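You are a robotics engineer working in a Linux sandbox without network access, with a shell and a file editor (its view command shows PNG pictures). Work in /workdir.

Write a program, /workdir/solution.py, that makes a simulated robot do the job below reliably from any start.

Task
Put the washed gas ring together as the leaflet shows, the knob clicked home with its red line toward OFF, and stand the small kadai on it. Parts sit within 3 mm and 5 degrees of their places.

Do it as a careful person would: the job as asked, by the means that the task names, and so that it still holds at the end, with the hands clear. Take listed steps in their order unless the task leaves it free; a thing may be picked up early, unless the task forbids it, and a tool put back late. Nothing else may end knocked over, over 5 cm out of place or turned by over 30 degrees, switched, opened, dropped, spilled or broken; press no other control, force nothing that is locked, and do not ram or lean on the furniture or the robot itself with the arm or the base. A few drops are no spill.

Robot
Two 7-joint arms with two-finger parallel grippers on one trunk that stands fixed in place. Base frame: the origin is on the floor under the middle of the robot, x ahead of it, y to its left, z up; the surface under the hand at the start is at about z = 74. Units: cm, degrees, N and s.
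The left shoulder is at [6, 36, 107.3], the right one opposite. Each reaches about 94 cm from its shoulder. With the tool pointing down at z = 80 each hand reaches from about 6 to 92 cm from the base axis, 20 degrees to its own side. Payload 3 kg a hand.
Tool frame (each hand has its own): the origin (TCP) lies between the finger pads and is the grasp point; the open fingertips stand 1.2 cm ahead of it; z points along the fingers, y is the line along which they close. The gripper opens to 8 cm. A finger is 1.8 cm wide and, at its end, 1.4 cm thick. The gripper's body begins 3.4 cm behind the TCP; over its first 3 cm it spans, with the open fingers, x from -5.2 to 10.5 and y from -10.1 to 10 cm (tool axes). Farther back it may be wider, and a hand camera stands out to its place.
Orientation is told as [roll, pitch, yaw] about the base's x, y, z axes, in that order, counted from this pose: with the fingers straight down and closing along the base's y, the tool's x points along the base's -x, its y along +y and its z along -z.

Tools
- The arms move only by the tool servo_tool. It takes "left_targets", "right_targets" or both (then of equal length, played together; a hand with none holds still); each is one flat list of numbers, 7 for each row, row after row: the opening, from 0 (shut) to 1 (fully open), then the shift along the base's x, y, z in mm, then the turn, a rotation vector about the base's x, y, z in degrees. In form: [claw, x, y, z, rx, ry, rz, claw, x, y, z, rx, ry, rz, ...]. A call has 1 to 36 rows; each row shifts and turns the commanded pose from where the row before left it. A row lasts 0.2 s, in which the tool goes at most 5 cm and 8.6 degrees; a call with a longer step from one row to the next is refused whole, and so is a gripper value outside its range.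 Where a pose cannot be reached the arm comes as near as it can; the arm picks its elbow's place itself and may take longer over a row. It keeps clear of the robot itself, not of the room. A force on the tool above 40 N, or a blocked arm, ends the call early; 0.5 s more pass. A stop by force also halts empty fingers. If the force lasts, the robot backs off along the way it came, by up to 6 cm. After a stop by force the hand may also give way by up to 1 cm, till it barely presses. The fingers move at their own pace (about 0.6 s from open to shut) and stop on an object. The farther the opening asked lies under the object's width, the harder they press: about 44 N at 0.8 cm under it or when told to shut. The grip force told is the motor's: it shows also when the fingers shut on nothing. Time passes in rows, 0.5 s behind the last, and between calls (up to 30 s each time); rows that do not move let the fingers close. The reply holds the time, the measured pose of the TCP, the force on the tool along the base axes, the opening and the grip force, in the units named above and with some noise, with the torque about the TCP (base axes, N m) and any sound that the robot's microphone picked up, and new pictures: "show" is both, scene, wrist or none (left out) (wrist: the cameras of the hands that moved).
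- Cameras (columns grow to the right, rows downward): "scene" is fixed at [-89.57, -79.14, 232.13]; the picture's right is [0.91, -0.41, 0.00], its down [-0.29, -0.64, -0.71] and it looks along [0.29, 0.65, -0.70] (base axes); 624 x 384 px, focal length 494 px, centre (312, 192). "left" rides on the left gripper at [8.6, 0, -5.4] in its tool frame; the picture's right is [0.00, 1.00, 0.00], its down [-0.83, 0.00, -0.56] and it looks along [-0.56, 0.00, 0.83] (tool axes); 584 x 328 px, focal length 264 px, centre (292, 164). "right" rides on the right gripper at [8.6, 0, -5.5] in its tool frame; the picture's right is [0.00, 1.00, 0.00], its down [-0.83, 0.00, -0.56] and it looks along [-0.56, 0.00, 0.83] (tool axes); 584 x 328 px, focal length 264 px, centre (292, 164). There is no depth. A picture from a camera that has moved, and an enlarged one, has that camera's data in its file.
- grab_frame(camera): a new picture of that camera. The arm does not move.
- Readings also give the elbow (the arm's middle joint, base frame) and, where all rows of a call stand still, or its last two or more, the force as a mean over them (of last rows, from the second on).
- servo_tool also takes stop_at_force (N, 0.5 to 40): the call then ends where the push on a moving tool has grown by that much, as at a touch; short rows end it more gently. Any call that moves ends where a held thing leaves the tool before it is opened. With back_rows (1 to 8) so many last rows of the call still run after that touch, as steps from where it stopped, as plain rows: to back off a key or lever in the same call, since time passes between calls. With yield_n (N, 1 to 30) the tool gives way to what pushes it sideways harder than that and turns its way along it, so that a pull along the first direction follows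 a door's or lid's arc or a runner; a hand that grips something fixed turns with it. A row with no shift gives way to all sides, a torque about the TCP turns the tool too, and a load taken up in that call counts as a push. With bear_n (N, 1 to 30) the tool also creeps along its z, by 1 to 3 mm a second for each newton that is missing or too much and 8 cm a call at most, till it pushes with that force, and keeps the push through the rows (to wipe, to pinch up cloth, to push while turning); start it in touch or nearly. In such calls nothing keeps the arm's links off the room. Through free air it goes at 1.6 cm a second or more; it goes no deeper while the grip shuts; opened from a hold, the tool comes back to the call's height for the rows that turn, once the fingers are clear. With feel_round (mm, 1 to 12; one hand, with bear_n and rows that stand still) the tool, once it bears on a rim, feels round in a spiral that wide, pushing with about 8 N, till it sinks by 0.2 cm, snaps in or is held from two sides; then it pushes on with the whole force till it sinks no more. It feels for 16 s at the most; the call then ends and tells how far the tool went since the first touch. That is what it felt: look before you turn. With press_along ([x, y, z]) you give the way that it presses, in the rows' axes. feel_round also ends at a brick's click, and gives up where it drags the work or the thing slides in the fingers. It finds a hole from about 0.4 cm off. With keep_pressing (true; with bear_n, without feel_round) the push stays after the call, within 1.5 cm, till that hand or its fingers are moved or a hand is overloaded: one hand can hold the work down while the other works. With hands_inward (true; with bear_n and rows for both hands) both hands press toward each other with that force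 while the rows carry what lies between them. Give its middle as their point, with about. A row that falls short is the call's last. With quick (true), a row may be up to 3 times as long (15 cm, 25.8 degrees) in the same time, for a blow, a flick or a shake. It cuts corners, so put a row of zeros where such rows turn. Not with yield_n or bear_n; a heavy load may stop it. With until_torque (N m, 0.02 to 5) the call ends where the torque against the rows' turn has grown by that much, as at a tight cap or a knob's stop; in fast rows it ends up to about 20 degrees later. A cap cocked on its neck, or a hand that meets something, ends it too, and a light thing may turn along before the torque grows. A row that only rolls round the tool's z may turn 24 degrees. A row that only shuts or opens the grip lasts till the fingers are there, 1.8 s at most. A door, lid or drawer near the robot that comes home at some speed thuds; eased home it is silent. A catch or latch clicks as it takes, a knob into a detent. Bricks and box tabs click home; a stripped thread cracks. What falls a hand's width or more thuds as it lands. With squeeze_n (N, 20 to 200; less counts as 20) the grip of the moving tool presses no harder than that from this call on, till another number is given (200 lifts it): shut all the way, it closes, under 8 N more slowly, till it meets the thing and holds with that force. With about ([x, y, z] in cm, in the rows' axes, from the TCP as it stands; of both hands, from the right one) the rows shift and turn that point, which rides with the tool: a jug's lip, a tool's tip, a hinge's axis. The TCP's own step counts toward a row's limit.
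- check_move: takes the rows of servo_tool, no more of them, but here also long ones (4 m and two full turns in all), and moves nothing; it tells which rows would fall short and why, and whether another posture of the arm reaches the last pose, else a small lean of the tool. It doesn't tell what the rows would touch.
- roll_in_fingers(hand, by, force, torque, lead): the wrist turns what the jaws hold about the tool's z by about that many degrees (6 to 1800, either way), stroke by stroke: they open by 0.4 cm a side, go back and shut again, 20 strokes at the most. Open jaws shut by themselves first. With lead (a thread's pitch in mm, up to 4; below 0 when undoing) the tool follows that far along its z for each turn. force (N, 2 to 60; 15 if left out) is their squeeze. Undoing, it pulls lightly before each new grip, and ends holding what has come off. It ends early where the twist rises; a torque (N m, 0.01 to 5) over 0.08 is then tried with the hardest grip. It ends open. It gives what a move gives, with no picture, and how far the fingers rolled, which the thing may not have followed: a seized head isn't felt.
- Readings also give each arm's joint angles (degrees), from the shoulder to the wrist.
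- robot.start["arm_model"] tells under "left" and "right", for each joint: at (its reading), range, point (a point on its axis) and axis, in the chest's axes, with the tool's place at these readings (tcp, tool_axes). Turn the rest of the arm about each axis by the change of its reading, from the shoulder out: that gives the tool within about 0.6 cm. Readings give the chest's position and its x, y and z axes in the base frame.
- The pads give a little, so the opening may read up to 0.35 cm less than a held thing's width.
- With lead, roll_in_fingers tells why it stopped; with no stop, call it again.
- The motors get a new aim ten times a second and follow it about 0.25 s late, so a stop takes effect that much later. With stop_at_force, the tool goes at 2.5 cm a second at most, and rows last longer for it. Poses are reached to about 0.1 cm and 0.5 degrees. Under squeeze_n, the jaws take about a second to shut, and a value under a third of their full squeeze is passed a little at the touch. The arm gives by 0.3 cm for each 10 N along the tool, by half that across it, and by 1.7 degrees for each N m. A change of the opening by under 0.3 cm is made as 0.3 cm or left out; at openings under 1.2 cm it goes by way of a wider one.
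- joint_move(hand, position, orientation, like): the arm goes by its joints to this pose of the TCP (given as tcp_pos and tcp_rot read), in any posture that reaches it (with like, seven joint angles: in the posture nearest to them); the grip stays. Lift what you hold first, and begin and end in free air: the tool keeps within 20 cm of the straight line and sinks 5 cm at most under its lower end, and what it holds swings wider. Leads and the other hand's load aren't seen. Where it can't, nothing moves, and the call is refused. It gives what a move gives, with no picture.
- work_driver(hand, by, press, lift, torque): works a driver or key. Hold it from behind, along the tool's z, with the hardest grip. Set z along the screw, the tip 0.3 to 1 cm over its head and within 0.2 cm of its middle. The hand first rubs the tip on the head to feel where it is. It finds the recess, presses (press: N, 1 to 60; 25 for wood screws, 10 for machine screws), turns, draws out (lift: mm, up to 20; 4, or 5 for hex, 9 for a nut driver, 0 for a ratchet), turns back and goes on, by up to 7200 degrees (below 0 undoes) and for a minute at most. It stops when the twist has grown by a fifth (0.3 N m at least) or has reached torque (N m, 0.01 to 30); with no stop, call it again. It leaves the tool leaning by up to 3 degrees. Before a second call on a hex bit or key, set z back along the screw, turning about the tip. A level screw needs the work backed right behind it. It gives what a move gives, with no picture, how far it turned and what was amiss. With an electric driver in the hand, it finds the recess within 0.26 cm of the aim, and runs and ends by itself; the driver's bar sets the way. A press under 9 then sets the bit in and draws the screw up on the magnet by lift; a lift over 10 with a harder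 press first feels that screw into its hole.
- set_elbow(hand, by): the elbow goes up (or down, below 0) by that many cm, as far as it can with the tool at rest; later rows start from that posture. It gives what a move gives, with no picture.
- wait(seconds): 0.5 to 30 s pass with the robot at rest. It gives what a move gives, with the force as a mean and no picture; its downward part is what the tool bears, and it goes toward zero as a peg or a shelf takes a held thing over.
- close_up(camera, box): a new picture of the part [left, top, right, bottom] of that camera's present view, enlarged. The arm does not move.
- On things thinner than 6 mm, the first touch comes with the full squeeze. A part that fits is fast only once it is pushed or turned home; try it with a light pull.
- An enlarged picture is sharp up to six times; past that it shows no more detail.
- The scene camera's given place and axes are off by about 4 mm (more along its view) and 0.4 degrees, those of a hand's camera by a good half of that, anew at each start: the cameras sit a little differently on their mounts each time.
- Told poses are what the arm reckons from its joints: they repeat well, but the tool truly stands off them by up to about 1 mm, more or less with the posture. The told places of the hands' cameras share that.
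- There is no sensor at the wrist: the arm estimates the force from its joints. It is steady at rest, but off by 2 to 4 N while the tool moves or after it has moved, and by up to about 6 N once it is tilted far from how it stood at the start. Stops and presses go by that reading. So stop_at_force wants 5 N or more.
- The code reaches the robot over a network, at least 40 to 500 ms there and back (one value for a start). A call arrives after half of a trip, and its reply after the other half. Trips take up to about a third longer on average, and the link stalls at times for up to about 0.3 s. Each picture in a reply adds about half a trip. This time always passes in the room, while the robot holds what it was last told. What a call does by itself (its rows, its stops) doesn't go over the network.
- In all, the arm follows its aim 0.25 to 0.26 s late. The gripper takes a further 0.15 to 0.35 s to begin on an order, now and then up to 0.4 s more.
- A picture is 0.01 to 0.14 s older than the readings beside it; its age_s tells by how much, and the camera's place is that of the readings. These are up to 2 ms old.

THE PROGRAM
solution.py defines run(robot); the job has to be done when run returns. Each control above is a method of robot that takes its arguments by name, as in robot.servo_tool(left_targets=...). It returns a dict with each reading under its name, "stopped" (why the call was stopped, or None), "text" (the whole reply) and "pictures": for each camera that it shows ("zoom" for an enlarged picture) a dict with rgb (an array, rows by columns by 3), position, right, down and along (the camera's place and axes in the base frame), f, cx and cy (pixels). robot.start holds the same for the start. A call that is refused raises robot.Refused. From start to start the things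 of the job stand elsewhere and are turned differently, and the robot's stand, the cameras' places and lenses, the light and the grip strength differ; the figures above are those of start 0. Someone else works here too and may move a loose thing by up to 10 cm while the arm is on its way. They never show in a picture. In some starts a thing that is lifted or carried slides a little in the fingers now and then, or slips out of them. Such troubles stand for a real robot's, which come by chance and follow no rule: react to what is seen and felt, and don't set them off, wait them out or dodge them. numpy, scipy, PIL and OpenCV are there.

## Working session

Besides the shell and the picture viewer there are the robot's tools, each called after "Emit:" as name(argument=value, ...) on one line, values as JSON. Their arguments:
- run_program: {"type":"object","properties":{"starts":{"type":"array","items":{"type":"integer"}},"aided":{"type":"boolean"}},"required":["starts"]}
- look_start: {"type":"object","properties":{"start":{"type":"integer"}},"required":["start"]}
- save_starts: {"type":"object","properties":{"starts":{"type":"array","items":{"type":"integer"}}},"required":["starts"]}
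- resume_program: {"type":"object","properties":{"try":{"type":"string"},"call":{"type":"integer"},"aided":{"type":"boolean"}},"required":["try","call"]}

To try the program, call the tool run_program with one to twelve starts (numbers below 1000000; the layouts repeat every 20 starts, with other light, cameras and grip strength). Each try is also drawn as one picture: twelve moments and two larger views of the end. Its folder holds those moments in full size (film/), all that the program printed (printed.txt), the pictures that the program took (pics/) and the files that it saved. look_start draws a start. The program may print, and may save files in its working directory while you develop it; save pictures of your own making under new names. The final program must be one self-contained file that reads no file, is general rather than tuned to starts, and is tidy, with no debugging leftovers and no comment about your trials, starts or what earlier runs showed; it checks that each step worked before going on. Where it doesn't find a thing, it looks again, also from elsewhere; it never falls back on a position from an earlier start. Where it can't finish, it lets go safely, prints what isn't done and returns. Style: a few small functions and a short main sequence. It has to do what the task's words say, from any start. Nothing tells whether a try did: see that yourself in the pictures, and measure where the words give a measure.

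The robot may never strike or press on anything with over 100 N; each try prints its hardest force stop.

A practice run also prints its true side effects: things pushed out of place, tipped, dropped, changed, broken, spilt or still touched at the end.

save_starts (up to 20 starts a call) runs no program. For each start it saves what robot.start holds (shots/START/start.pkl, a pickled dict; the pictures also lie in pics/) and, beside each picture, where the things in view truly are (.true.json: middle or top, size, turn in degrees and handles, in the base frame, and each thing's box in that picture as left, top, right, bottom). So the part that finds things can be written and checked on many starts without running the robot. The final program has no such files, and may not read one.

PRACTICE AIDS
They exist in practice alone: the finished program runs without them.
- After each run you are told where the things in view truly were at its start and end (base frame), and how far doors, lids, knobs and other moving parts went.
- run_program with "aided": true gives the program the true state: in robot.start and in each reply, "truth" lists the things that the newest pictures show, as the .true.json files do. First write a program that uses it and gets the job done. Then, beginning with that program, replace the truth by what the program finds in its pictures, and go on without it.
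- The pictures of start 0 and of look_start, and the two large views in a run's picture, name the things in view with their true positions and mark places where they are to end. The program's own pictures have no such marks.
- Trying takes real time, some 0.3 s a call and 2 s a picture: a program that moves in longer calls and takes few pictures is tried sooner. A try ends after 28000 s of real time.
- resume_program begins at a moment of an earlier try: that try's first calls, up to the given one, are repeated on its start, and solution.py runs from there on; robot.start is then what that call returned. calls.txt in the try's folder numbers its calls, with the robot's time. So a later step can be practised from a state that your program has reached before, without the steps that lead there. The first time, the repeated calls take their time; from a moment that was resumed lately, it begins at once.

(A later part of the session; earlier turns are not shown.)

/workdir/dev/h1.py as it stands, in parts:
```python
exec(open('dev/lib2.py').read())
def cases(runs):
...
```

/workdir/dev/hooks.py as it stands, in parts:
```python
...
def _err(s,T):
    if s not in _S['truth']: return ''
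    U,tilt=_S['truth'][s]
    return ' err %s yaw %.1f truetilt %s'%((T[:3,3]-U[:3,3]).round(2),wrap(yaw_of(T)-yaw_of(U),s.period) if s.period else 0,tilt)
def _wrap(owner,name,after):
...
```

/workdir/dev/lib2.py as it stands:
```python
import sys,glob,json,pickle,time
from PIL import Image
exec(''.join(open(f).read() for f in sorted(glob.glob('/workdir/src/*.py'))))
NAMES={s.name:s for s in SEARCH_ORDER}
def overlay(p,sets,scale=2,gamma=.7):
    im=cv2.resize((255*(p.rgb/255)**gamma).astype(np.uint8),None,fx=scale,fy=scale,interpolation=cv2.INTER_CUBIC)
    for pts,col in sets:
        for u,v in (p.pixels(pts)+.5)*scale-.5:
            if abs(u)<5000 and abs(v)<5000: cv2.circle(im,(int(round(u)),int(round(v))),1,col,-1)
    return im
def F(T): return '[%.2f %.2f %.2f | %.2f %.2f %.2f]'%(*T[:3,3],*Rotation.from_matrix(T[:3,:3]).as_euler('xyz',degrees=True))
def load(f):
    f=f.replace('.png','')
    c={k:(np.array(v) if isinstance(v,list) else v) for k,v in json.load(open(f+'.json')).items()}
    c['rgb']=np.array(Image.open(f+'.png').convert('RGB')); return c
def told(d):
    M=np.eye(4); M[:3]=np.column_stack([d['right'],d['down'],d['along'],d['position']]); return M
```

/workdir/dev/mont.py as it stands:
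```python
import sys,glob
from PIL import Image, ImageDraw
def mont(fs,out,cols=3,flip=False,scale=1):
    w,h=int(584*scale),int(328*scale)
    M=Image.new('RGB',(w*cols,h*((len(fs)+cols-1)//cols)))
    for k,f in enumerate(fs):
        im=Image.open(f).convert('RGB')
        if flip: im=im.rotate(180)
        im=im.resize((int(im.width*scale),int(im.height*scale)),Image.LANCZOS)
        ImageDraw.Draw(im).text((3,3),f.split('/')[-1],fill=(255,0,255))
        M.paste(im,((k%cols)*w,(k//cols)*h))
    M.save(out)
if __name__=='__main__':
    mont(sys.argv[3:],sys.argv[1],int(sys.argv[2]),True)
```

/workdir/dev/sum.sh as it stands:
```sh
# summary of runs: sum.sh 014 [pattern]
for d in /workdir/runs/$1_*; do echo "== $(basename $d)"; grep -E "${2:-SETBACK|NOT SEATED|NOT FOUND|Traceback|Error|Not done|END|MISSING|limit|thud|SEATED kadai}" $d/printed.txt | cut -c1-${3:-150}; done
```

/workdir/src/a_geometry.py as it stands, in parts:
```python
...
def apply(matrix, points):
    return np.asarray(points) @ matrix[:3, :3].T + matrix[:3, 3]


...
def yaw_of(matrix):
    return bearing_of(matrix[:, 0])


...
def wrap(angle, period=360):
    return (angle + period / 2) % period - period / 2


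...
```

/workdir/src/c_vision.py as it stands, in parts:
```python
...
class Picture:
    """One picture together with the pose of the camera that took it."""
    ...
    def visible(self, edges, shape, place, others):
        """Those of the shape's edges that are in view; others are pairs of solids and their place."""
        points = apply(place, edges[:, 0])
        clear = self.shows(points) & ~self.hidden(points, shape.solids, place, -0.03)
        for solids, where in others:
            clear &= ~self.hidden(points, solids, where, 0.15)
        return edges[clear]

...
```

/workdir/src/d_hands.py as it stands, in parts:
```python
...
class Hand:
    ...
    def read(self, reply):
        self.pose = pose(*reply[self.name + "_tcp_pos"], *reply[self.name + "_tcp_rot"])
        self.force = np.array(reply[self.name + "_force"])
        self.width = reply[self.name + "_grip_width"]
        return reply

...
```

```bash
cd /workdir && sh dev/sum.sh 016 "SETBACK|SEATED|NOT FOUND|Traceback|Error|Not done|MISSING|limit|thud" 140 | sed 's/^ *//' | awk 'length<200' | cut -c1-135 | grep -v "NOT FOUND pot rest" 
```

```text
== 016_start0
49.6 #35 SEATED drip tray [0.05 -0.02 -0.06 | 0.0 0.0 0.0] TRUE [ 0.11 -0.01  0.  ] yaw 0 tilt 0
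84.7 #64 NOT SEATED burner base [-0.16 0.20 0.17 | -2.5 1.9 0.0] TRUE [ 0.01 -0.01  0.  ] yaw 0 tilt 0
113.9 #91 SEATED burner base [0.00 -0.00 -0.07 | -0.0 0.0 -0.0] TRUE [ 0.01 -0.01  0.  ] yaw 0 tilt 0
150.5 #120 SEATED flame ring [-0.01 0.03 -0.04 | -0.0 0.0 0.0] TRUE [ 0.01 -0.01  0.  ] yaw 0 tilt 0
187.0 #149 SEATED burner top [-0.18 0.02 0.03 | -0.0 -0.0 -0.0] TRUE [-0.09 -0.01  0.  ] yaw 0 tilt 0
222.4 #178 SEATED pot rest [0.01 -0.04 -0.10 | -0.0 0.0 -0.1] TRUE [-0.   -0.16  0.  ] yaw 0 tilt 0
268.4 #215 SEATED knob [-0.02 0.06 -0.01 | 0.0 -0.0 -2.5] TRUE [ 0. -0.  0.] yaw -3 tilt 0
303.2 #243 SEATED kadai [-0.13 0.03 0.18 | 0.0 0.0 0.1] TRUE [ 0.01 -0.11  0.  ] yaw 0 tilt 0
== 016_start2
50.5 #35 SEATED drip tray [-0.01 -0.02 -0.05 | 0.0 0.0 0.0] TRUE [ 0.04 -0.1   0.  ] yaw 0 tilt 0
70.2 #49    ! servo_tool stopped in row 5 (left hand): the held thing left the tool; the commanded pose is now the  thud
70.2 #49 SETBACK the part has slipped out of the fingers [56.52, -3.12, 86.08]
134.0 #88 SEATED burner base [-0.07 0.03 -0.05 | 0.0 0.0 0.0] TRUE [-0.04  0.01  0.  ] yaw 0 tilt 0
171.9 #117 SEATED flame ring [0.05 -0.01 -0.04 | -0.0 0.0 0.0] TRUE [ 0.05 -0.    0.  ] yaw 0 tilt 0
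194.7 #132    ! servo_tool stopped in row 10 (left hand): the held thing left the tool; the commanded pose is now the thud
194.7 #132 SETBACK the part has slipped out of the fingers [66.6, 11.14, 91.91]
254.5 #170 SEATED burner top [-0.08 -0.02 0.04 | 0.0 -0.0 0.0] TRUE [ 0.05 -0.    0.  ] yaw 0 tilt 0
273.6 #184 SETBACK the part has slipped out of the fingers [66.5, 52.5, 91.77]
334.3 #223 SEATED pot rest [0.01 -0.04 -0.09 | -0.0 0.0 0.3] TRUE [-0.05 -0.1   0.  ] yaw 1 tilt 0
393.6 #269 NOT SEATED knob [-0.03 -0.03 -0.04 | 0.0 -0.0 4.8] TRUE [-0.12 -0.03  0.  ] yaw 5 tilt 0
451.1 #312 NOT SEATED knob [0.05 0.13 -0.03 | -0.0 -0.0 -3.8] TRUE [0.1  0.04 0.  ] yaw -3 tilt 0
507.8 #364 SEATED knob [0.03 0.07 -0.01 | 0.0 0.0 -0.9] TRUE [-0.08 -0.1   0.  ] yaw -3 tilt 0
546.4 #392 SEATED kadai [-0.02 0.02 0.05 | 0.0 0.0 1.0] TRUE [ 0.33 -0.1   0.  ] yaw 1 tilt 0
== 016_start3
48.0 #35 SEATED drip tray [0.01 -0.05 -0.25 | -0.0 0.0 0.0] TRUE [-0.03 -0.13  0.  ] yaw 0 tilt 0
81.1 #64 SEATED burner base [0.03 -0.03 -0.08 | 0.0 0.0 0.0] TRUE [ 0.07 -0.11  0.  ] yaw 0 tilt 0
114.6 #93 SEATED flame ring [0.02 -0.01 -0.03 | -0.0 -0.0 -0.0] TRUE [ 0.17 -0.1   0.  ] yaw 0 tilt 0
155.6 #124 SEATED burner top [-0.02 -0.05 -0.07 | -0.0 -0.0 0.0] TRUE [ 0.07 -0.11  0.  ] yaw 0 tilt 0
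179.2 #139 SETBACK the part has slipped out of the fingers [56.11, 56.11, 92.11]
234.8 #177 SEATED pot rest [0.03 -0.08 -0.11 | -0.0 0.0 -0.1] TRUE [-0.09 -0.21  0.  ] yaw -0 tilt 0
285.6 #219 NOT SEATED knob [-0.13 0.07 -0.03 | 0.0 -0.0 -4.8] TRUE [-0.02  0.04  0.  ] yaw -5 tilt 0
337.5 #270 SETBACK the knob does not go onto its seat [42.22, 6.85, 86.3]
385.5 #299 SETBACK the fingers did not close on the knob [42.18, 6.62, 82.1]
461.7 #360 SETBACK the knob does not go onto its seat [42.18, 6.59, 86.26]
550.2 #429 SETBACK the knob does not go onto its seat [42.25, 6.8, 86.27]
595.5 #456 SETBACK the fingers did not close on the knob [42.23, 6.63, 82.09]
673.7 #521 SETBACK the knob does not go onto its seat [42.14, 6.76, 86.27]
763.0 #588 SETBACK the knob does not go onto its seat [42.08, 6.47, 86.2]
810.5 #613 SETBACK the fingers did not close on the knob [42.15, 6.39, 82.1]
872.3 #663 NOT SEATED knob [-0.12 0.06 -0.04 | 0.0 -0.0 -6.5] TRUE [-0.02  0.04  0.  ] yaw -6 tilt 0
Not done: knob, kadai
== 016_start4
52.9 #36 SEATED drip tray [0.07 0.01 -0.17 | 0.0 0.1 0.0] TRUE [ 0.14 -0.02  0.  ] yaw 0 tilt 0
91.5 #69 SEATED burner base [0.00 -0.05 -0.05 | -0.0 0.0 0.0] TRUE [ 0.04 -0.    0.  ] yaw 0 tilt 0
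136.4 #100 SEATED flame ring [-0.05 -0.01 -0.05 | -0.0 -0.0 -0.0] TRUE [ 0.04 -0.    0.  ] yaw 0 tilt 0
173.6 #129 SEATED burner top [-0.00 -0.04 0.01 | -0.0 -0.0 0.0] TRUE [ 0.14 -0.02  0.  ] yaw 0 tilt 0
219.6 #161 SEATED pot rest [0.01 0.11 -0.10 | -0.1 0.1 -0.3] TRUE [-0.01 -0.31  0.  ] yaw -1 tilt 0
280.5 #205 SEATED knob [0.06 -0.02 0.00 | -0.0 -0.0 -0.3] TRUE [0.1  0.03 0.  ] yaw 0 tilt 0
333.7 #236 NOT SEATED kadai [-0.25 0.12 0.19 | -0.0 -0.0 0.3] TRUE [ 0.41 -0.26  0.  ] yaw 0 tilt 0
364.6 #263 NOT SEATED kadai [-0.00 -0.07 -0.00 | 0.0 0.0 3.0] TRUE [ 0.51 -0.27  0.  ] yaw 3 tilt 0
395.7 #290 SEATED kadai [-0.12 0.03 0.13 | 0.1 0.1 0.1] TRUE [ 0.41 -0.26  0.  ] yaw 0 tilt 0
== 016_start5
51.2 #35 SEATED drip tray [-0.01 0.03 -0.26 | 0.0 0.0 0.0] TRUE [ 0.01 -0.11  0.  ] yaw 0 tilt 0
87.6 #64 SEATED burner base [-0.04 0.01 -0.11 | 0.0 0.0 0.0] TRUE [-0.09 -0.    0.  ] yaw 0 tilt 0
123.8 #93 SEATED flame ring [0.01 0.03 -0.03 | 0.0 0.0 -0.0] TRUE [-0.09 -0.    0.  ] yaw 0 tilt 0
161.3 #122 SEATED burner top [-0.11 -0.01 0.00 | -0.0 -0.0 0.0] TRUE [-0.08  0.1   0.  ] yaw 0 tilt 0
198.6 #151 SEATED pot rest [-0.05 0.07 -0.16 | 0.0 0.0 -0.1] TRUE [-0.15 -0.29  0.  ] yaw -0 tilt 0
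225.7 #167 SETBACK the fingers did not close on the knob [39.72, -13.02, 76.22]
298.8 #217 SEATED knob [-0.03 0.09 0.00 | -0.0 0.0 -0.4] TRUE [-0.06  0.07  0.  ] yaw 0 tilt 0
335.8 #245 SEATED kadai [-0.07 -0.14 -0.01 | 0.0 -0.0 2.3] TRUE [ 0.1  -0.41  0.  ] yaw 2 tilt 0
== 016_start6
51.8 #36 SEATED drip tray [0.04 0.06 0.04 | 0.0 0.0 0.0] TRUE [0.02 0.08 0.  ] yaw 0 tilt 0
84.8 #65 SEATED burner base [0.05 0.04 -0.04 | 0.0 -0.0 0.0] TRUE [ 0.03 -0.02  0.  ] yaw 0 tilt 0
125.5 #96 SEATED flame ring [0.04 0.04 -0.05 | -0.0 0.0 0.0] TRUE [0.02 0.08 0.  ] yaw 0 tilt 0
160.0 #125 SEATED burner top [-0.08 -0.03 0.01 | 0.0 -0.0 -0.0] TRUE [ 0.03 -0.02  0.  ] yaw 0 tilt 0
214.9 #169 SEATED pot rest [0.08 -0.02 -0.05 | -0.0 -0.0 0.1] TRUE [ 0.11 -0.37  0.  ] yaw -0 tilt 0
267.9 #211 SEATED knob [-0.12 0.01 -0.01 | 0.0 -0.0 0.2] TRUE [0.13 0.08 0.  ] yaw 0 tilt 0
273.8 #218 SETBACK the kadai has been moved [47.05, -12.11, 81.51]
316.1 #244 SETBACK the pot rest is not where it was [55.71, 5.9, 94.91]
367.6 #273 SETBACK the pot rest is not where it was [55.67, 5.85, 95.17]
418.9 #302 SETBACK the pot rest is not where it was [55.66, 5.76, 95.13]
470.0 #331 SETBACK the pot rest is not where it was [55.68, 5.67, 95.11]
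521.4 #360 SETBACK the pot rest is not where it was [55.66, 5.78, 95.19]
572.8 #389 SETBACK the pot rest is not where it was [55.56, 5.78, 95.21]
625.7 #418 SETBACK the pot rest is not where it was [55.68, 5.85, 95.03]
677.2 #447 SETBACK the pot rest is not where it was [55.69, 5.97, 95.02]
728.5 #476 SETBACK the pot rest is not where it was [55.62, 5.71, 95.2]
Not done: kadai
```

```bash
cd /workdir && for s in 6 4 5; do awk '/grip pot rest/{f=1} f{print} /SEATED pot rest/{exit}' runs/016_start$s/printed.txt | grep -v "open\|#.* grip" | sed -e 's/^ *[0-9.]* #[0-9]* *//' -e 's/score //;s/truetilt/tt/' | cut -c1-140 | tail -7; done; echo; awk '/grip knob/{f=1} f{print} /does not go onto/{exit}' runs/016_start3/printed.txt | sed -e 's/^ *[0-9.]* #[0-9]* *//' -e 's/score //;s/truetilt/tt/;s/the force on the tool changed.*//' | cut -c1-140
```

```text
see l o035 pot rest 0.75 vis 0.58 [47.64 12.32 87.83 | 1.0 -0.3 38.6]  err [0.04 0.12 0.13] yaw 0.6 tt 1
see l o036 drip tray 0.66 vis 0.41 [47.98 12.13 79.65 | 0.2 0.2 -5.9]  err [ 0.28 -0.27 -0.35] yaw 0.0 tt 0
see l o037 pot rest 0.70 vis 0.58 [47.94 12.13 83.15 | 0.4 0.1 38.4]  err [0.04 0.03 0.05] yaw 0.4 tt 1
! servo_tool stopped in row 3 (left hand): the force on the tool changed by as much as was asked; the c None
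! servo_tool stopped in row 6 (left hand): the force on the tool changed by as much as was asked; the c None
see l o038 pot rest 0.77 vis 0.79 [48.05 12.16 79.95 | -0.0 -0.0 38.9]  err [ 0.05  0.06 -0.05] yaw -0.1 tt 0
SEATED pot rest [0.08 -0.02 -0.05 | -0.0 -0.0 0.1] TRUE [ 0.11 -0.37  0.  ] yaw -0 tilt 0
see l o035 pot rest 0.69 vis 0.56 [49.34 12.56 83.26 | -0.4 -0.1 52.8]  err [ 0.04 -0.04 -0.04] yaw -0.2 tt 0
! servo_tool stopped in row 2 (left hand): the force on the tool changed by as much as was asked; the c None
! servo_tool stopped in row 3 (left hand): the force on the tool changed by as much as was asked; the c None
! servo_tool stopped in row 5 (left hand): the force on the tool changed by as much as was asked; the c None
feel off [-0.04  0.03  0.33] F [-2.9  2.7 -2.8]
see l o036 pot rest 0.80 vis 0.82 [49.14 12.60 79.90 | -0.1 0.1 52.2]  err [ 0.04 -0.1  -0.1 ] yaw 0.2 tt 0
SEATED pot rest [0.01 0.11 -0.10 | -0.1 0.1 -0.3] TRUE [-0.01 -0.31  0.  ] yaw -1 tilt 0
see l o031 pot rest 0.77 vis 0.59 [55.50 58.89 76.33 | 0.0 0.4 43.7]  err [-0.   -0.01 -0.07] yaw -0.3 tt 0
see l o032 pot rest 0.76 vis 0.59 [45.74 28.27 88.03 | -0.0 0.0 46.7]  err [ 0.04 -0.03 -0.07] yaw -0.3 tt 0
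see l o033 drip tray 0.62 vis 0.41 [45.82 28.02 79.65 | 0.1 0.4 1.0]  err [ 0.12 -0.28 -0.35] yaw 0.0 tt 0
see l o034 pot rest 0.68 vis 0.59 [45.80 28.07 83.15 | -0.0 0.1 46.8]  err [ 0.   -0.03 -0.15] yaw -0.2 tt 0
! servo_tool stopped in row 3 (left hand): the force on the tool changed by as much as was asked; the c None
see l o035 pot rest 0.78 vis 0.79 [45.74 28.03 79.84 | 0.0 0.0 46.7]  err [-0.06 -0.07 -0.16] yaw -0.3 tt 0
SEATED pot rest [-0.05 0.07 -0.16 | 0.0 0.0 -0.1] TRUE [-0.15 -0.29  0.  ] yaw -0 tilt 0

grip knob right [46.73 -28.25 76.20 | 0.0 -0.0 61.8] seat [42.47 6.80 80.20 | -0.2 0.3 80.1] clear 0.8
see r o039 knob 0.69 vis 0.72 [46.75 -28.34 74.36 | 0.0 -0.0 90.5]  err [-0.05 -0.04 -0.04] yaw 0.5 tt 0
see r o040 knob 0.67 vis 0.72 [46.76 -28.34 74.36 | -0.0 -0.0 90.6]  err [-0.04 -0.04 -0.04] yaw 0.6 tt 0
open 0 w 2.82 F [-0.2 -2.1  0.7]
see r o041 knob 0.66 vis 0.55 [46.72 -28.37 76.34 | 0.4 -0.4 91.7]  err [-0.08 -0.07  0.04] yaw 1.7 tt 1
see r o042 knob 0.64 vis 0.56 [42.47 6.97 88.11 | -0.0 -0.3 79.8]  err [-0.03 -0.03  0.01] yaw 1.8 tt 0
see r o043 stove 0.59 vis 0.25 [43.04 10.17 79.76 | -0.4 0.1 -9.5]  err [ 0.02  0.01 -0.24] yaw 0.5 tt 0
see r o044 knob 0.67 vis 0.55 [42.46 6.93 83.52 | -0.6 -0.1 80.7]  err [-0.04 -0.07  0.02] yaw 1.7 tt 1
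! servo_tool stopped in row 4 (right hand): 
row [42.41  6.84 82.44] [-1.  -4.9  1.6] 2.79
row [42.43  6.85 82.32] [-1.5 -5.1  1.4] 2.79
row [42.41  6.84 82.25] [-1.6 -5.2  1.9] 2.79
row [42.41  6.84 82.25] [-1.9 -5.8  3.5] 2.79
row [42.41  6.84 82.23] [-3.3 -7.4  7.7] 2.79
row [42.41  6.84 82.21] [-4.  -8.2  9.9] 2.79
row [42.44  6.86 82.18] [-3.6 -8.3 11.4] 2.79
row [42.44  6.87 82.16] [-3.8 -7.6 13.7] 2.77
row [42.44  6.87 82.15] [-4.2 -8.3 15.9] 2.77
! servo_tool  snap
row [42.41  6.85 82.03] [-5.  -9.4 17.1] 2.77
open 4.8 w 4.77 F [ 0.6 -1.1  0.4]
see r o045 knob 0.74 vis 0.72 [42.41 6.80 80.27 | 0.0 -0.0 75.7]  err [ 0.01 -0.1  -0.03] yaw 0.7 tt 0
NOT SEATED knob [-0.13 0.07 -0.03 | 0.0 -0.0 -4.8] TRUE [-0.02  0.04  0.  ] yaw -5 tilt 0
grip knob right [42.41 6.80 82.07 | 0.0 0.0 45.7] seat [42.49 6.92 80.08 | 0.1 0.4 80.5] clear 1.1
see r o046 knob 0.75 vis 0.72 [42.43 6.80 80.26 | 0.0 -0.0 75.6]  err [ 0.03 -0.1  -0.04] yaw 0.6 tt 0
see r o047 knob 0.71 vis 0.72 [42.42 6.79 80.26 | 0.0 -0.0 75.7]  err [ 0.02 -0.11 -0.04] yaw 0.7 tt 0
open 0 w 2.82 F [-0.7 -2.7  2.9]
! servo_tool  pop
see r o048 knob 0.68 vis 0.59 [42.28 6.61 82.25 | 0.7 2.1 73.7]  err [-0.12 -0.19  0.05] yaw 0.7 tt 2
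held [-0.22 -0.02 -1.76 | 1.0 2.2 28.0] was [0.00 0.00 -1.80 | 0.0 0.0 30.0] w 2.79
see r o049 knob 0.66 vis 0.57 [42.36 6.78 87.89 | 2.1 2.6 76.7]  err [-0.04 -0.12 -0.01] yaw -3.3 tt 2
held [-0.18 -0.02 -1.90 | 2.7 4.4 24.5] was [-0.22 -0.02 -1.76 | 1.0 2.2 28.0] w 2.79
see r o050 stove 0.56 vis 0.24 [42.78 9.99 79.66 | -0.6 -0.1 -9.8]  err [ 0.06  0.03 -0.34] yaw 0.2 tt 0
see r o051 knob 0.67 vis 0.55 [42.21 6.72 83.62 | -2.2 -3.7 84.6]  err [0.01 0.02 0.12] yaw 0.6 tt 4
held [-0.14 0.01 -1.79 | 0.7 0.4 28.3] was [-0.18 -0.02 -1.90 | 2.7 4.4 24.5] w 2.79
! servo_tool stopped in row 3 (right hand): 
! servo_tool stopped in row 3 (right hand): 
! servo_tool stopped in row 3 (right hand): 
feel off [ 0.02 -0.09  0.71] F [-0.6 -0.9 -0.2]
see r o052 knob 0.63 vis 0.57 [42.37 6.90 87.90 | 2.3 4.5 76.4]  err [-0.03 -0.1  -0.1 ] yaw -2.6 tt 2
held [-0.19 -0.01 -1.90 | 3.0 4.5 24.2] was [-0.14 0.01 -1.79 | 0.7 0.4 28.3] w 2.79
see r o053 stove 0.61 vis 0.24 [42.80 9.99 79.63 | -0.9 -0.2 -9.8]  err [ 0.08  0.03 -0.37] yaw 0.2 tt 0
see r o054 knob 0.67 vis 0.57 [42.23 6.68 83.57 | -0.1 -0.1 80.9]  err [ 0.03 -0.02 -0.03] yaw -3.1 tt 3
! servo_tool stopped in row 3 (right hand): 
! servo_tool stopped in row 3 (right hand): 
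! servo_tool stopped in row 3 (right hand): 
feel off [-0.02 -0.06  0.74] F [ 0.5 -1.9 -0.3]
see r o055 knob 0.64 vis 0.57 [41.95 6.40 87.98 | 0.8 1.1 79.5]  err [-0.05 -0.1  -0.02] yaw -3.5 tt 3
see r o056 stove 0.65 vis 0.28 [42.78 9.99 79.65 | -0.9 -0.3 -9.9]  err [ 0.06  0.03 -0.35] yaw 0.1 tt 0
see r o057 knob 0.67 vis 0.57 [42.20 6.71 83.54 | 0.1 1.4 79.1]  err [-0.   -0.09  0.04] yaw -3.9 tt 4
feel off [-0.01  0.    0.18] F [-1.6 -1.6  5. ]
! servo_tool stopped in row 3 (right hand): 
! servo_tool stopped in row 3 (right hand): 
! servo_tool stopped in row 3 (right hand): 
feel off [-0.03 -0.05  0.84] F [-0.1 -1.5 -0.5]
SETBACK the knob does not go onto its seat [42.22, 6.85, 86.3]
```

```bash
cd /workdir && cat > dev/pick.py <<'EOF'
# pick.py run:pattern:index ... -> montage
import sys,glob; sys.path.insert(0,'dev')
from mont import mont
fs=[]
for a in sys.argv[1:]:
    r,pat,idx=a.split(':'); g=sorted(glob.glob(f'runs/{r}/o*{pat}*.jpg'))
    fs+=[g[int(i)] for i in idx.split(',')]
mont(fs,'pics/a.png',3 if len(fs)>4 else 2)
EOF
python3 dev/pick.py 016_start6:drip:-1 016_start4:drip:-1 016_start5:drip:-1 016_start6:lost_pot:0 016_start0:pot_rest:-1 016_start4:pot_rest:-1
```

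```text
(no output)
```

View /workdir/pics/a.png

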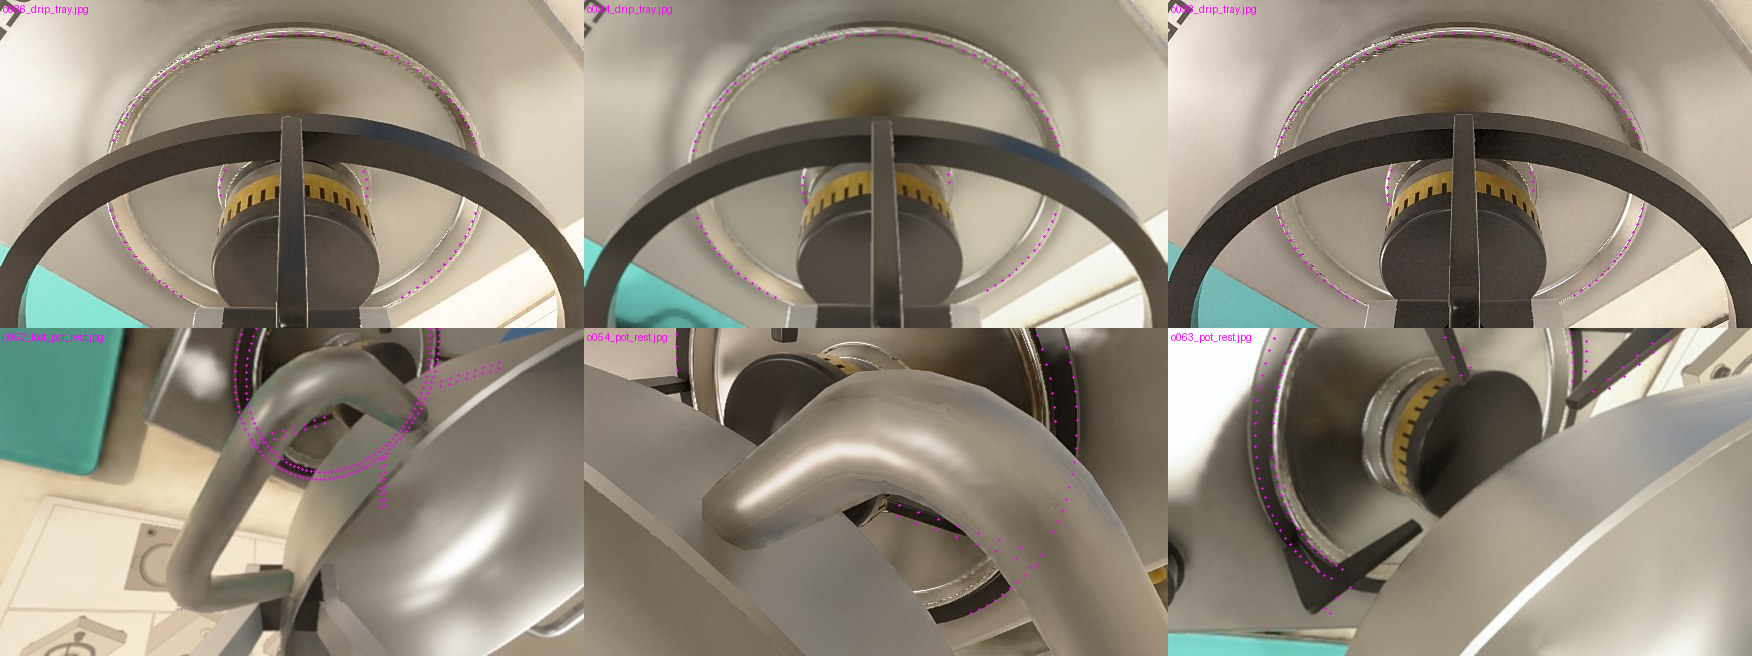

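```bash
cd /workdir && cat > dev/n1.py <<'EOF'
exec(open('dev/lib2.py').read())
import re
for f in sorted(glob.glob('runs/01[2346]_*/log.pkl')):
    L=pickle.load(open(f,'rb')); txt=open(f.replace('log.pkl','printed.txt')).read().splitlines()
    k=-1; row=''; 
    for l in txt:
        if ' see ' in l:
            k+=1
            if k>=len(L): break
            e=L[k]
            if e['name']=='knob' and e['truth'] is not None:
                t=wrap(yaw_of(e['hand'])-yaw_of(e['truth'][0])); v=wrap(yaw_of(e['hand'])-yaw_of(e['place']))
                row+=(' h' if e['opening']==0 else ' ')+'%.0f(%+.1f)'%(t,v-t)
        elif 'grip knob' in l:
            if 'w' in row: print(f.split('/')[1][:10],row)
            row=''
        elif 'open 0' in l and row: row+=' w'+l.split()[5]
        elif 'snap' in l: row+=' SNAP'
        elif 'pop' in l: row+=' POP'
        elif 'grip kadai' in l:
            if 'w' in row: print(f.split('/')[1][:10],row)
            row=''; break
EOF
python3 dev/n1.py | cut -c1-170
```

```text
013_start1  99(+0.6) 98(+0.2) w2.85 h99(+1.3) h101(+1.0) h101(+1.5) SNAP 102(-0.3)
014_start0  -110(+0.0) -110(-0.2) w2.7 h-111(+0.4) h-111(+0.5) h-111(+0.8) h-111(-0.7) h-111(-1.9) SNAP -111(-0.7)
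014_start3  -30(-0.0) -30(-0.2) w2.82 h-30(-2.3) h-27(-6.1) h-27(-5.7) h-26(-4.6) h-26(-3.8) h-26(-2.9) h-26(-2.3)
014_start3  -30(-0.0) -30(-0.2) w2.82 h-30(+0.6) h-27(-1.6) h-28(-2.7) h-27(-2.2) h-27(-2.2) h-27(-1.5) h-27(-1.3)
014_start3  -21(-0.1) -20(+0.0) w2.75 h-20(-1.4) h-21(+0.2) h-20(+0.3) h-22(+2.2) h-22(+0.9) h-22(+1.5) h-22(+2.6)
014_start3  -19(-0.2) -20(-0.3) w2.75 h-20(-1.6) h-22(+0.1) h-22(-0.2) h-23(+0.6) h-23(+0.5) SNAP -22(+0.1)
014_start4  141(-0.9) 141(-0.2) w3.39
014_start4  49(+0.1) 50(+0.6) w2.85 h56(-0.4) h57(+1.5) h56(+1.3) SNAP 57(+0.1)
016_start0  -108(-0.1) -110(-0.3) w2.74 h-110(-2.0) h-110(-2.9) h-111(-3.6) SNAP -111(-0.8)
016_start2  70(+0.2) 70(+0.3) w2.74 h68(+4.4) h67(+4.1) h67(+4.8) SNAP 68(-0.6)
016_start2  -130(-2.0) -128(-4.8) w2.86 h-124(-4.0) POP h-123(-1.9) h-123(-1.8) SNAP -122(+1.3)
016_start2  -121(+0.3) -120(+0.4) w2.81 h-118(+1.1) POP h-113(-6.3) h-113(-3.0) h-113(-4.6) h-114(-2.8) SNAP -113(-2.1)
016_start3  -28(-0.5) -29(-0.6) w2.82 h-30(-1.7) h-29(-1.8) h-29(-1.7) SNAP -26(-0.7)
016_start3  -29(-0.6) -29(-0.7) w2.82 POP h-27(-0.7) h-28(+3.3) h-28(-0.6) h-27(+2.6) h-28(+3.1) h-27(+3.5) h-26(+3.9)
016_start3  -30(-0.6) -29(-0.7) w3.41
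016_start3  -31(+0.1) -30(-0.4) w2.82 h-30(-2.6) h-29(-1.8) h-29(-2.3) h-29(-1.3) h-28(+1.4) h-29(+3.4) h-28(+3.3)
016_start3  -30(-0.1) -30(-0.1) w2.82 h-30(-0.4) h-29(-0.6) h-30(-2.4) h-29(-1.3) h-29(+0.7) h-25(+0.7) h-25(+2.5)
016_start3  -20(-0.5) -19(-0.3) w3.41
016_start3  -30(+0.3) -30(+0.1) w2.82 h-30(-1.8) h-30(-1.1) h-30(-1.0) h-29(+1.9) h-29(+3.8) h-29(+3.1) h-29(+2.8)
016_start3  -23(-0.7) -20(-0.7) SNAP w2.75 POP h-23(+2.0) h-23(+2.1) h-23(+1.6) h-23(+3.8) h-23(+3.5) h-23(+4.0) h-23(+3.8)
016_start3  -24(+0.3) -21(+0.5) w3.41
016_start4  141(-0.3) 140(-0.2) w2.88 h142(+0.7) h142(-0.2) h142(+1.1) SNAP 142(+0.8)
016_start5  -30(-0.4) -30(-0.4) w3.55
016_start5  -110(+0.5) -110(+0.1) w2.77 h-109(-0.3) h-109(-1.9) h-109(-1.0) SNAP -110(+0.8)
016_start6  -20(+0.3) -20(+0.4) w2.75 h-20(-1.8) h-20(-1.7) h-20(-1.3) SNAP -21(-0.2)
```

```bash
cd /workdir && cat > dev/v1.py <<'EOF'
exec(open('dev/lib2.py').read())
# v1.py run:index ... : zoom pictures with fitted (magenta) and true (green) edges
ims=[]
for a in sys.argv[1:]:
    r,i=a.split(':'); e=pickle.load(open(f'runs/{r}/log.pkl','rb'))[int(i)-1]; sh=NAMES[e['name']]; z=Picture(e['zoom'],e['camera'])
    T=e['truth'][0]
    ims.append(overlay(z,[(apply(e['place'],z.visible(sh.sharp,sh,e['place'],e['others'])[::2,0]),(255,0,255)),(apply(T,z.visible(sh.sharp,sh,T,e['others'])[1::2,0]),(0,200,0))],2,.9)[:,150:-150])
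if len(ims)%2: ims.append(0*ims[0])
Image.fromarray(np.vstack([np.hstack(ims[i:i+2]) for i in range(0,len(ims),2)])).save('pics/a.png')
EOF
grep -B1 -m1 "SEATED drip" runs/016_start[35]/printed.txt | cut -c1-170; grep -B1 -m1 "SEATED burner base" runs/016_start0/printed.txt | cut -c1-150; python3 dev/v1.py 016_start3:7 016_start5:7 016_start0:14 016_start5:2
```

```text
runs/016_start3/printed.txt-  48.0 #35    see l o007 drip tray score 0.66 vis 0.74 [56.15 11.98 79.75 | -0.0 0.0 -10.5]  err [ 0.05 -0.02 -0.25] yaw 0.0 truetilt 0
runs/016_start3/printed.txt:  48.0 #35 SEATED drip tray [0.01 -0.05 -0.25 | -0.0 0.0 0.0] TRUE [-0.03 -0.13  0.  ] yaw 0 tilt 0
--
runs/016_start5/printed.txt-  51.2 #35    see l o007 drip tray score 0.69 vis 0.74 [45.68 28.32 79.74 | 0.0 0.0 -0.6]  err [-0.02  0.02 -0.26] yaw 0.0 truetilt 0
runs/016_start5/printed.txt:  51.2 #35 SEATED drip tray [-0.01 0.03 -0.26 | 0.0 0.0 0.0] TRUE [ 0.01 -0.11  0.  ] yaw 0 tilt 0
  84.7 #64    see l o014 burner base score 0.57 vis 0.81 [53.08 29.49 81.37 | -2.5 1.9 -2.5]  err [-0.12  0.19  0.17] yaw 0.0 truetilt 0
  84.7 #64 NOT SEATED burner base [-0.16 0.20 0.17 | -2.5 1.9 0.0] TRUE [ 0.01 -0.01  0.  ] yaw 0 tilt 0
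```

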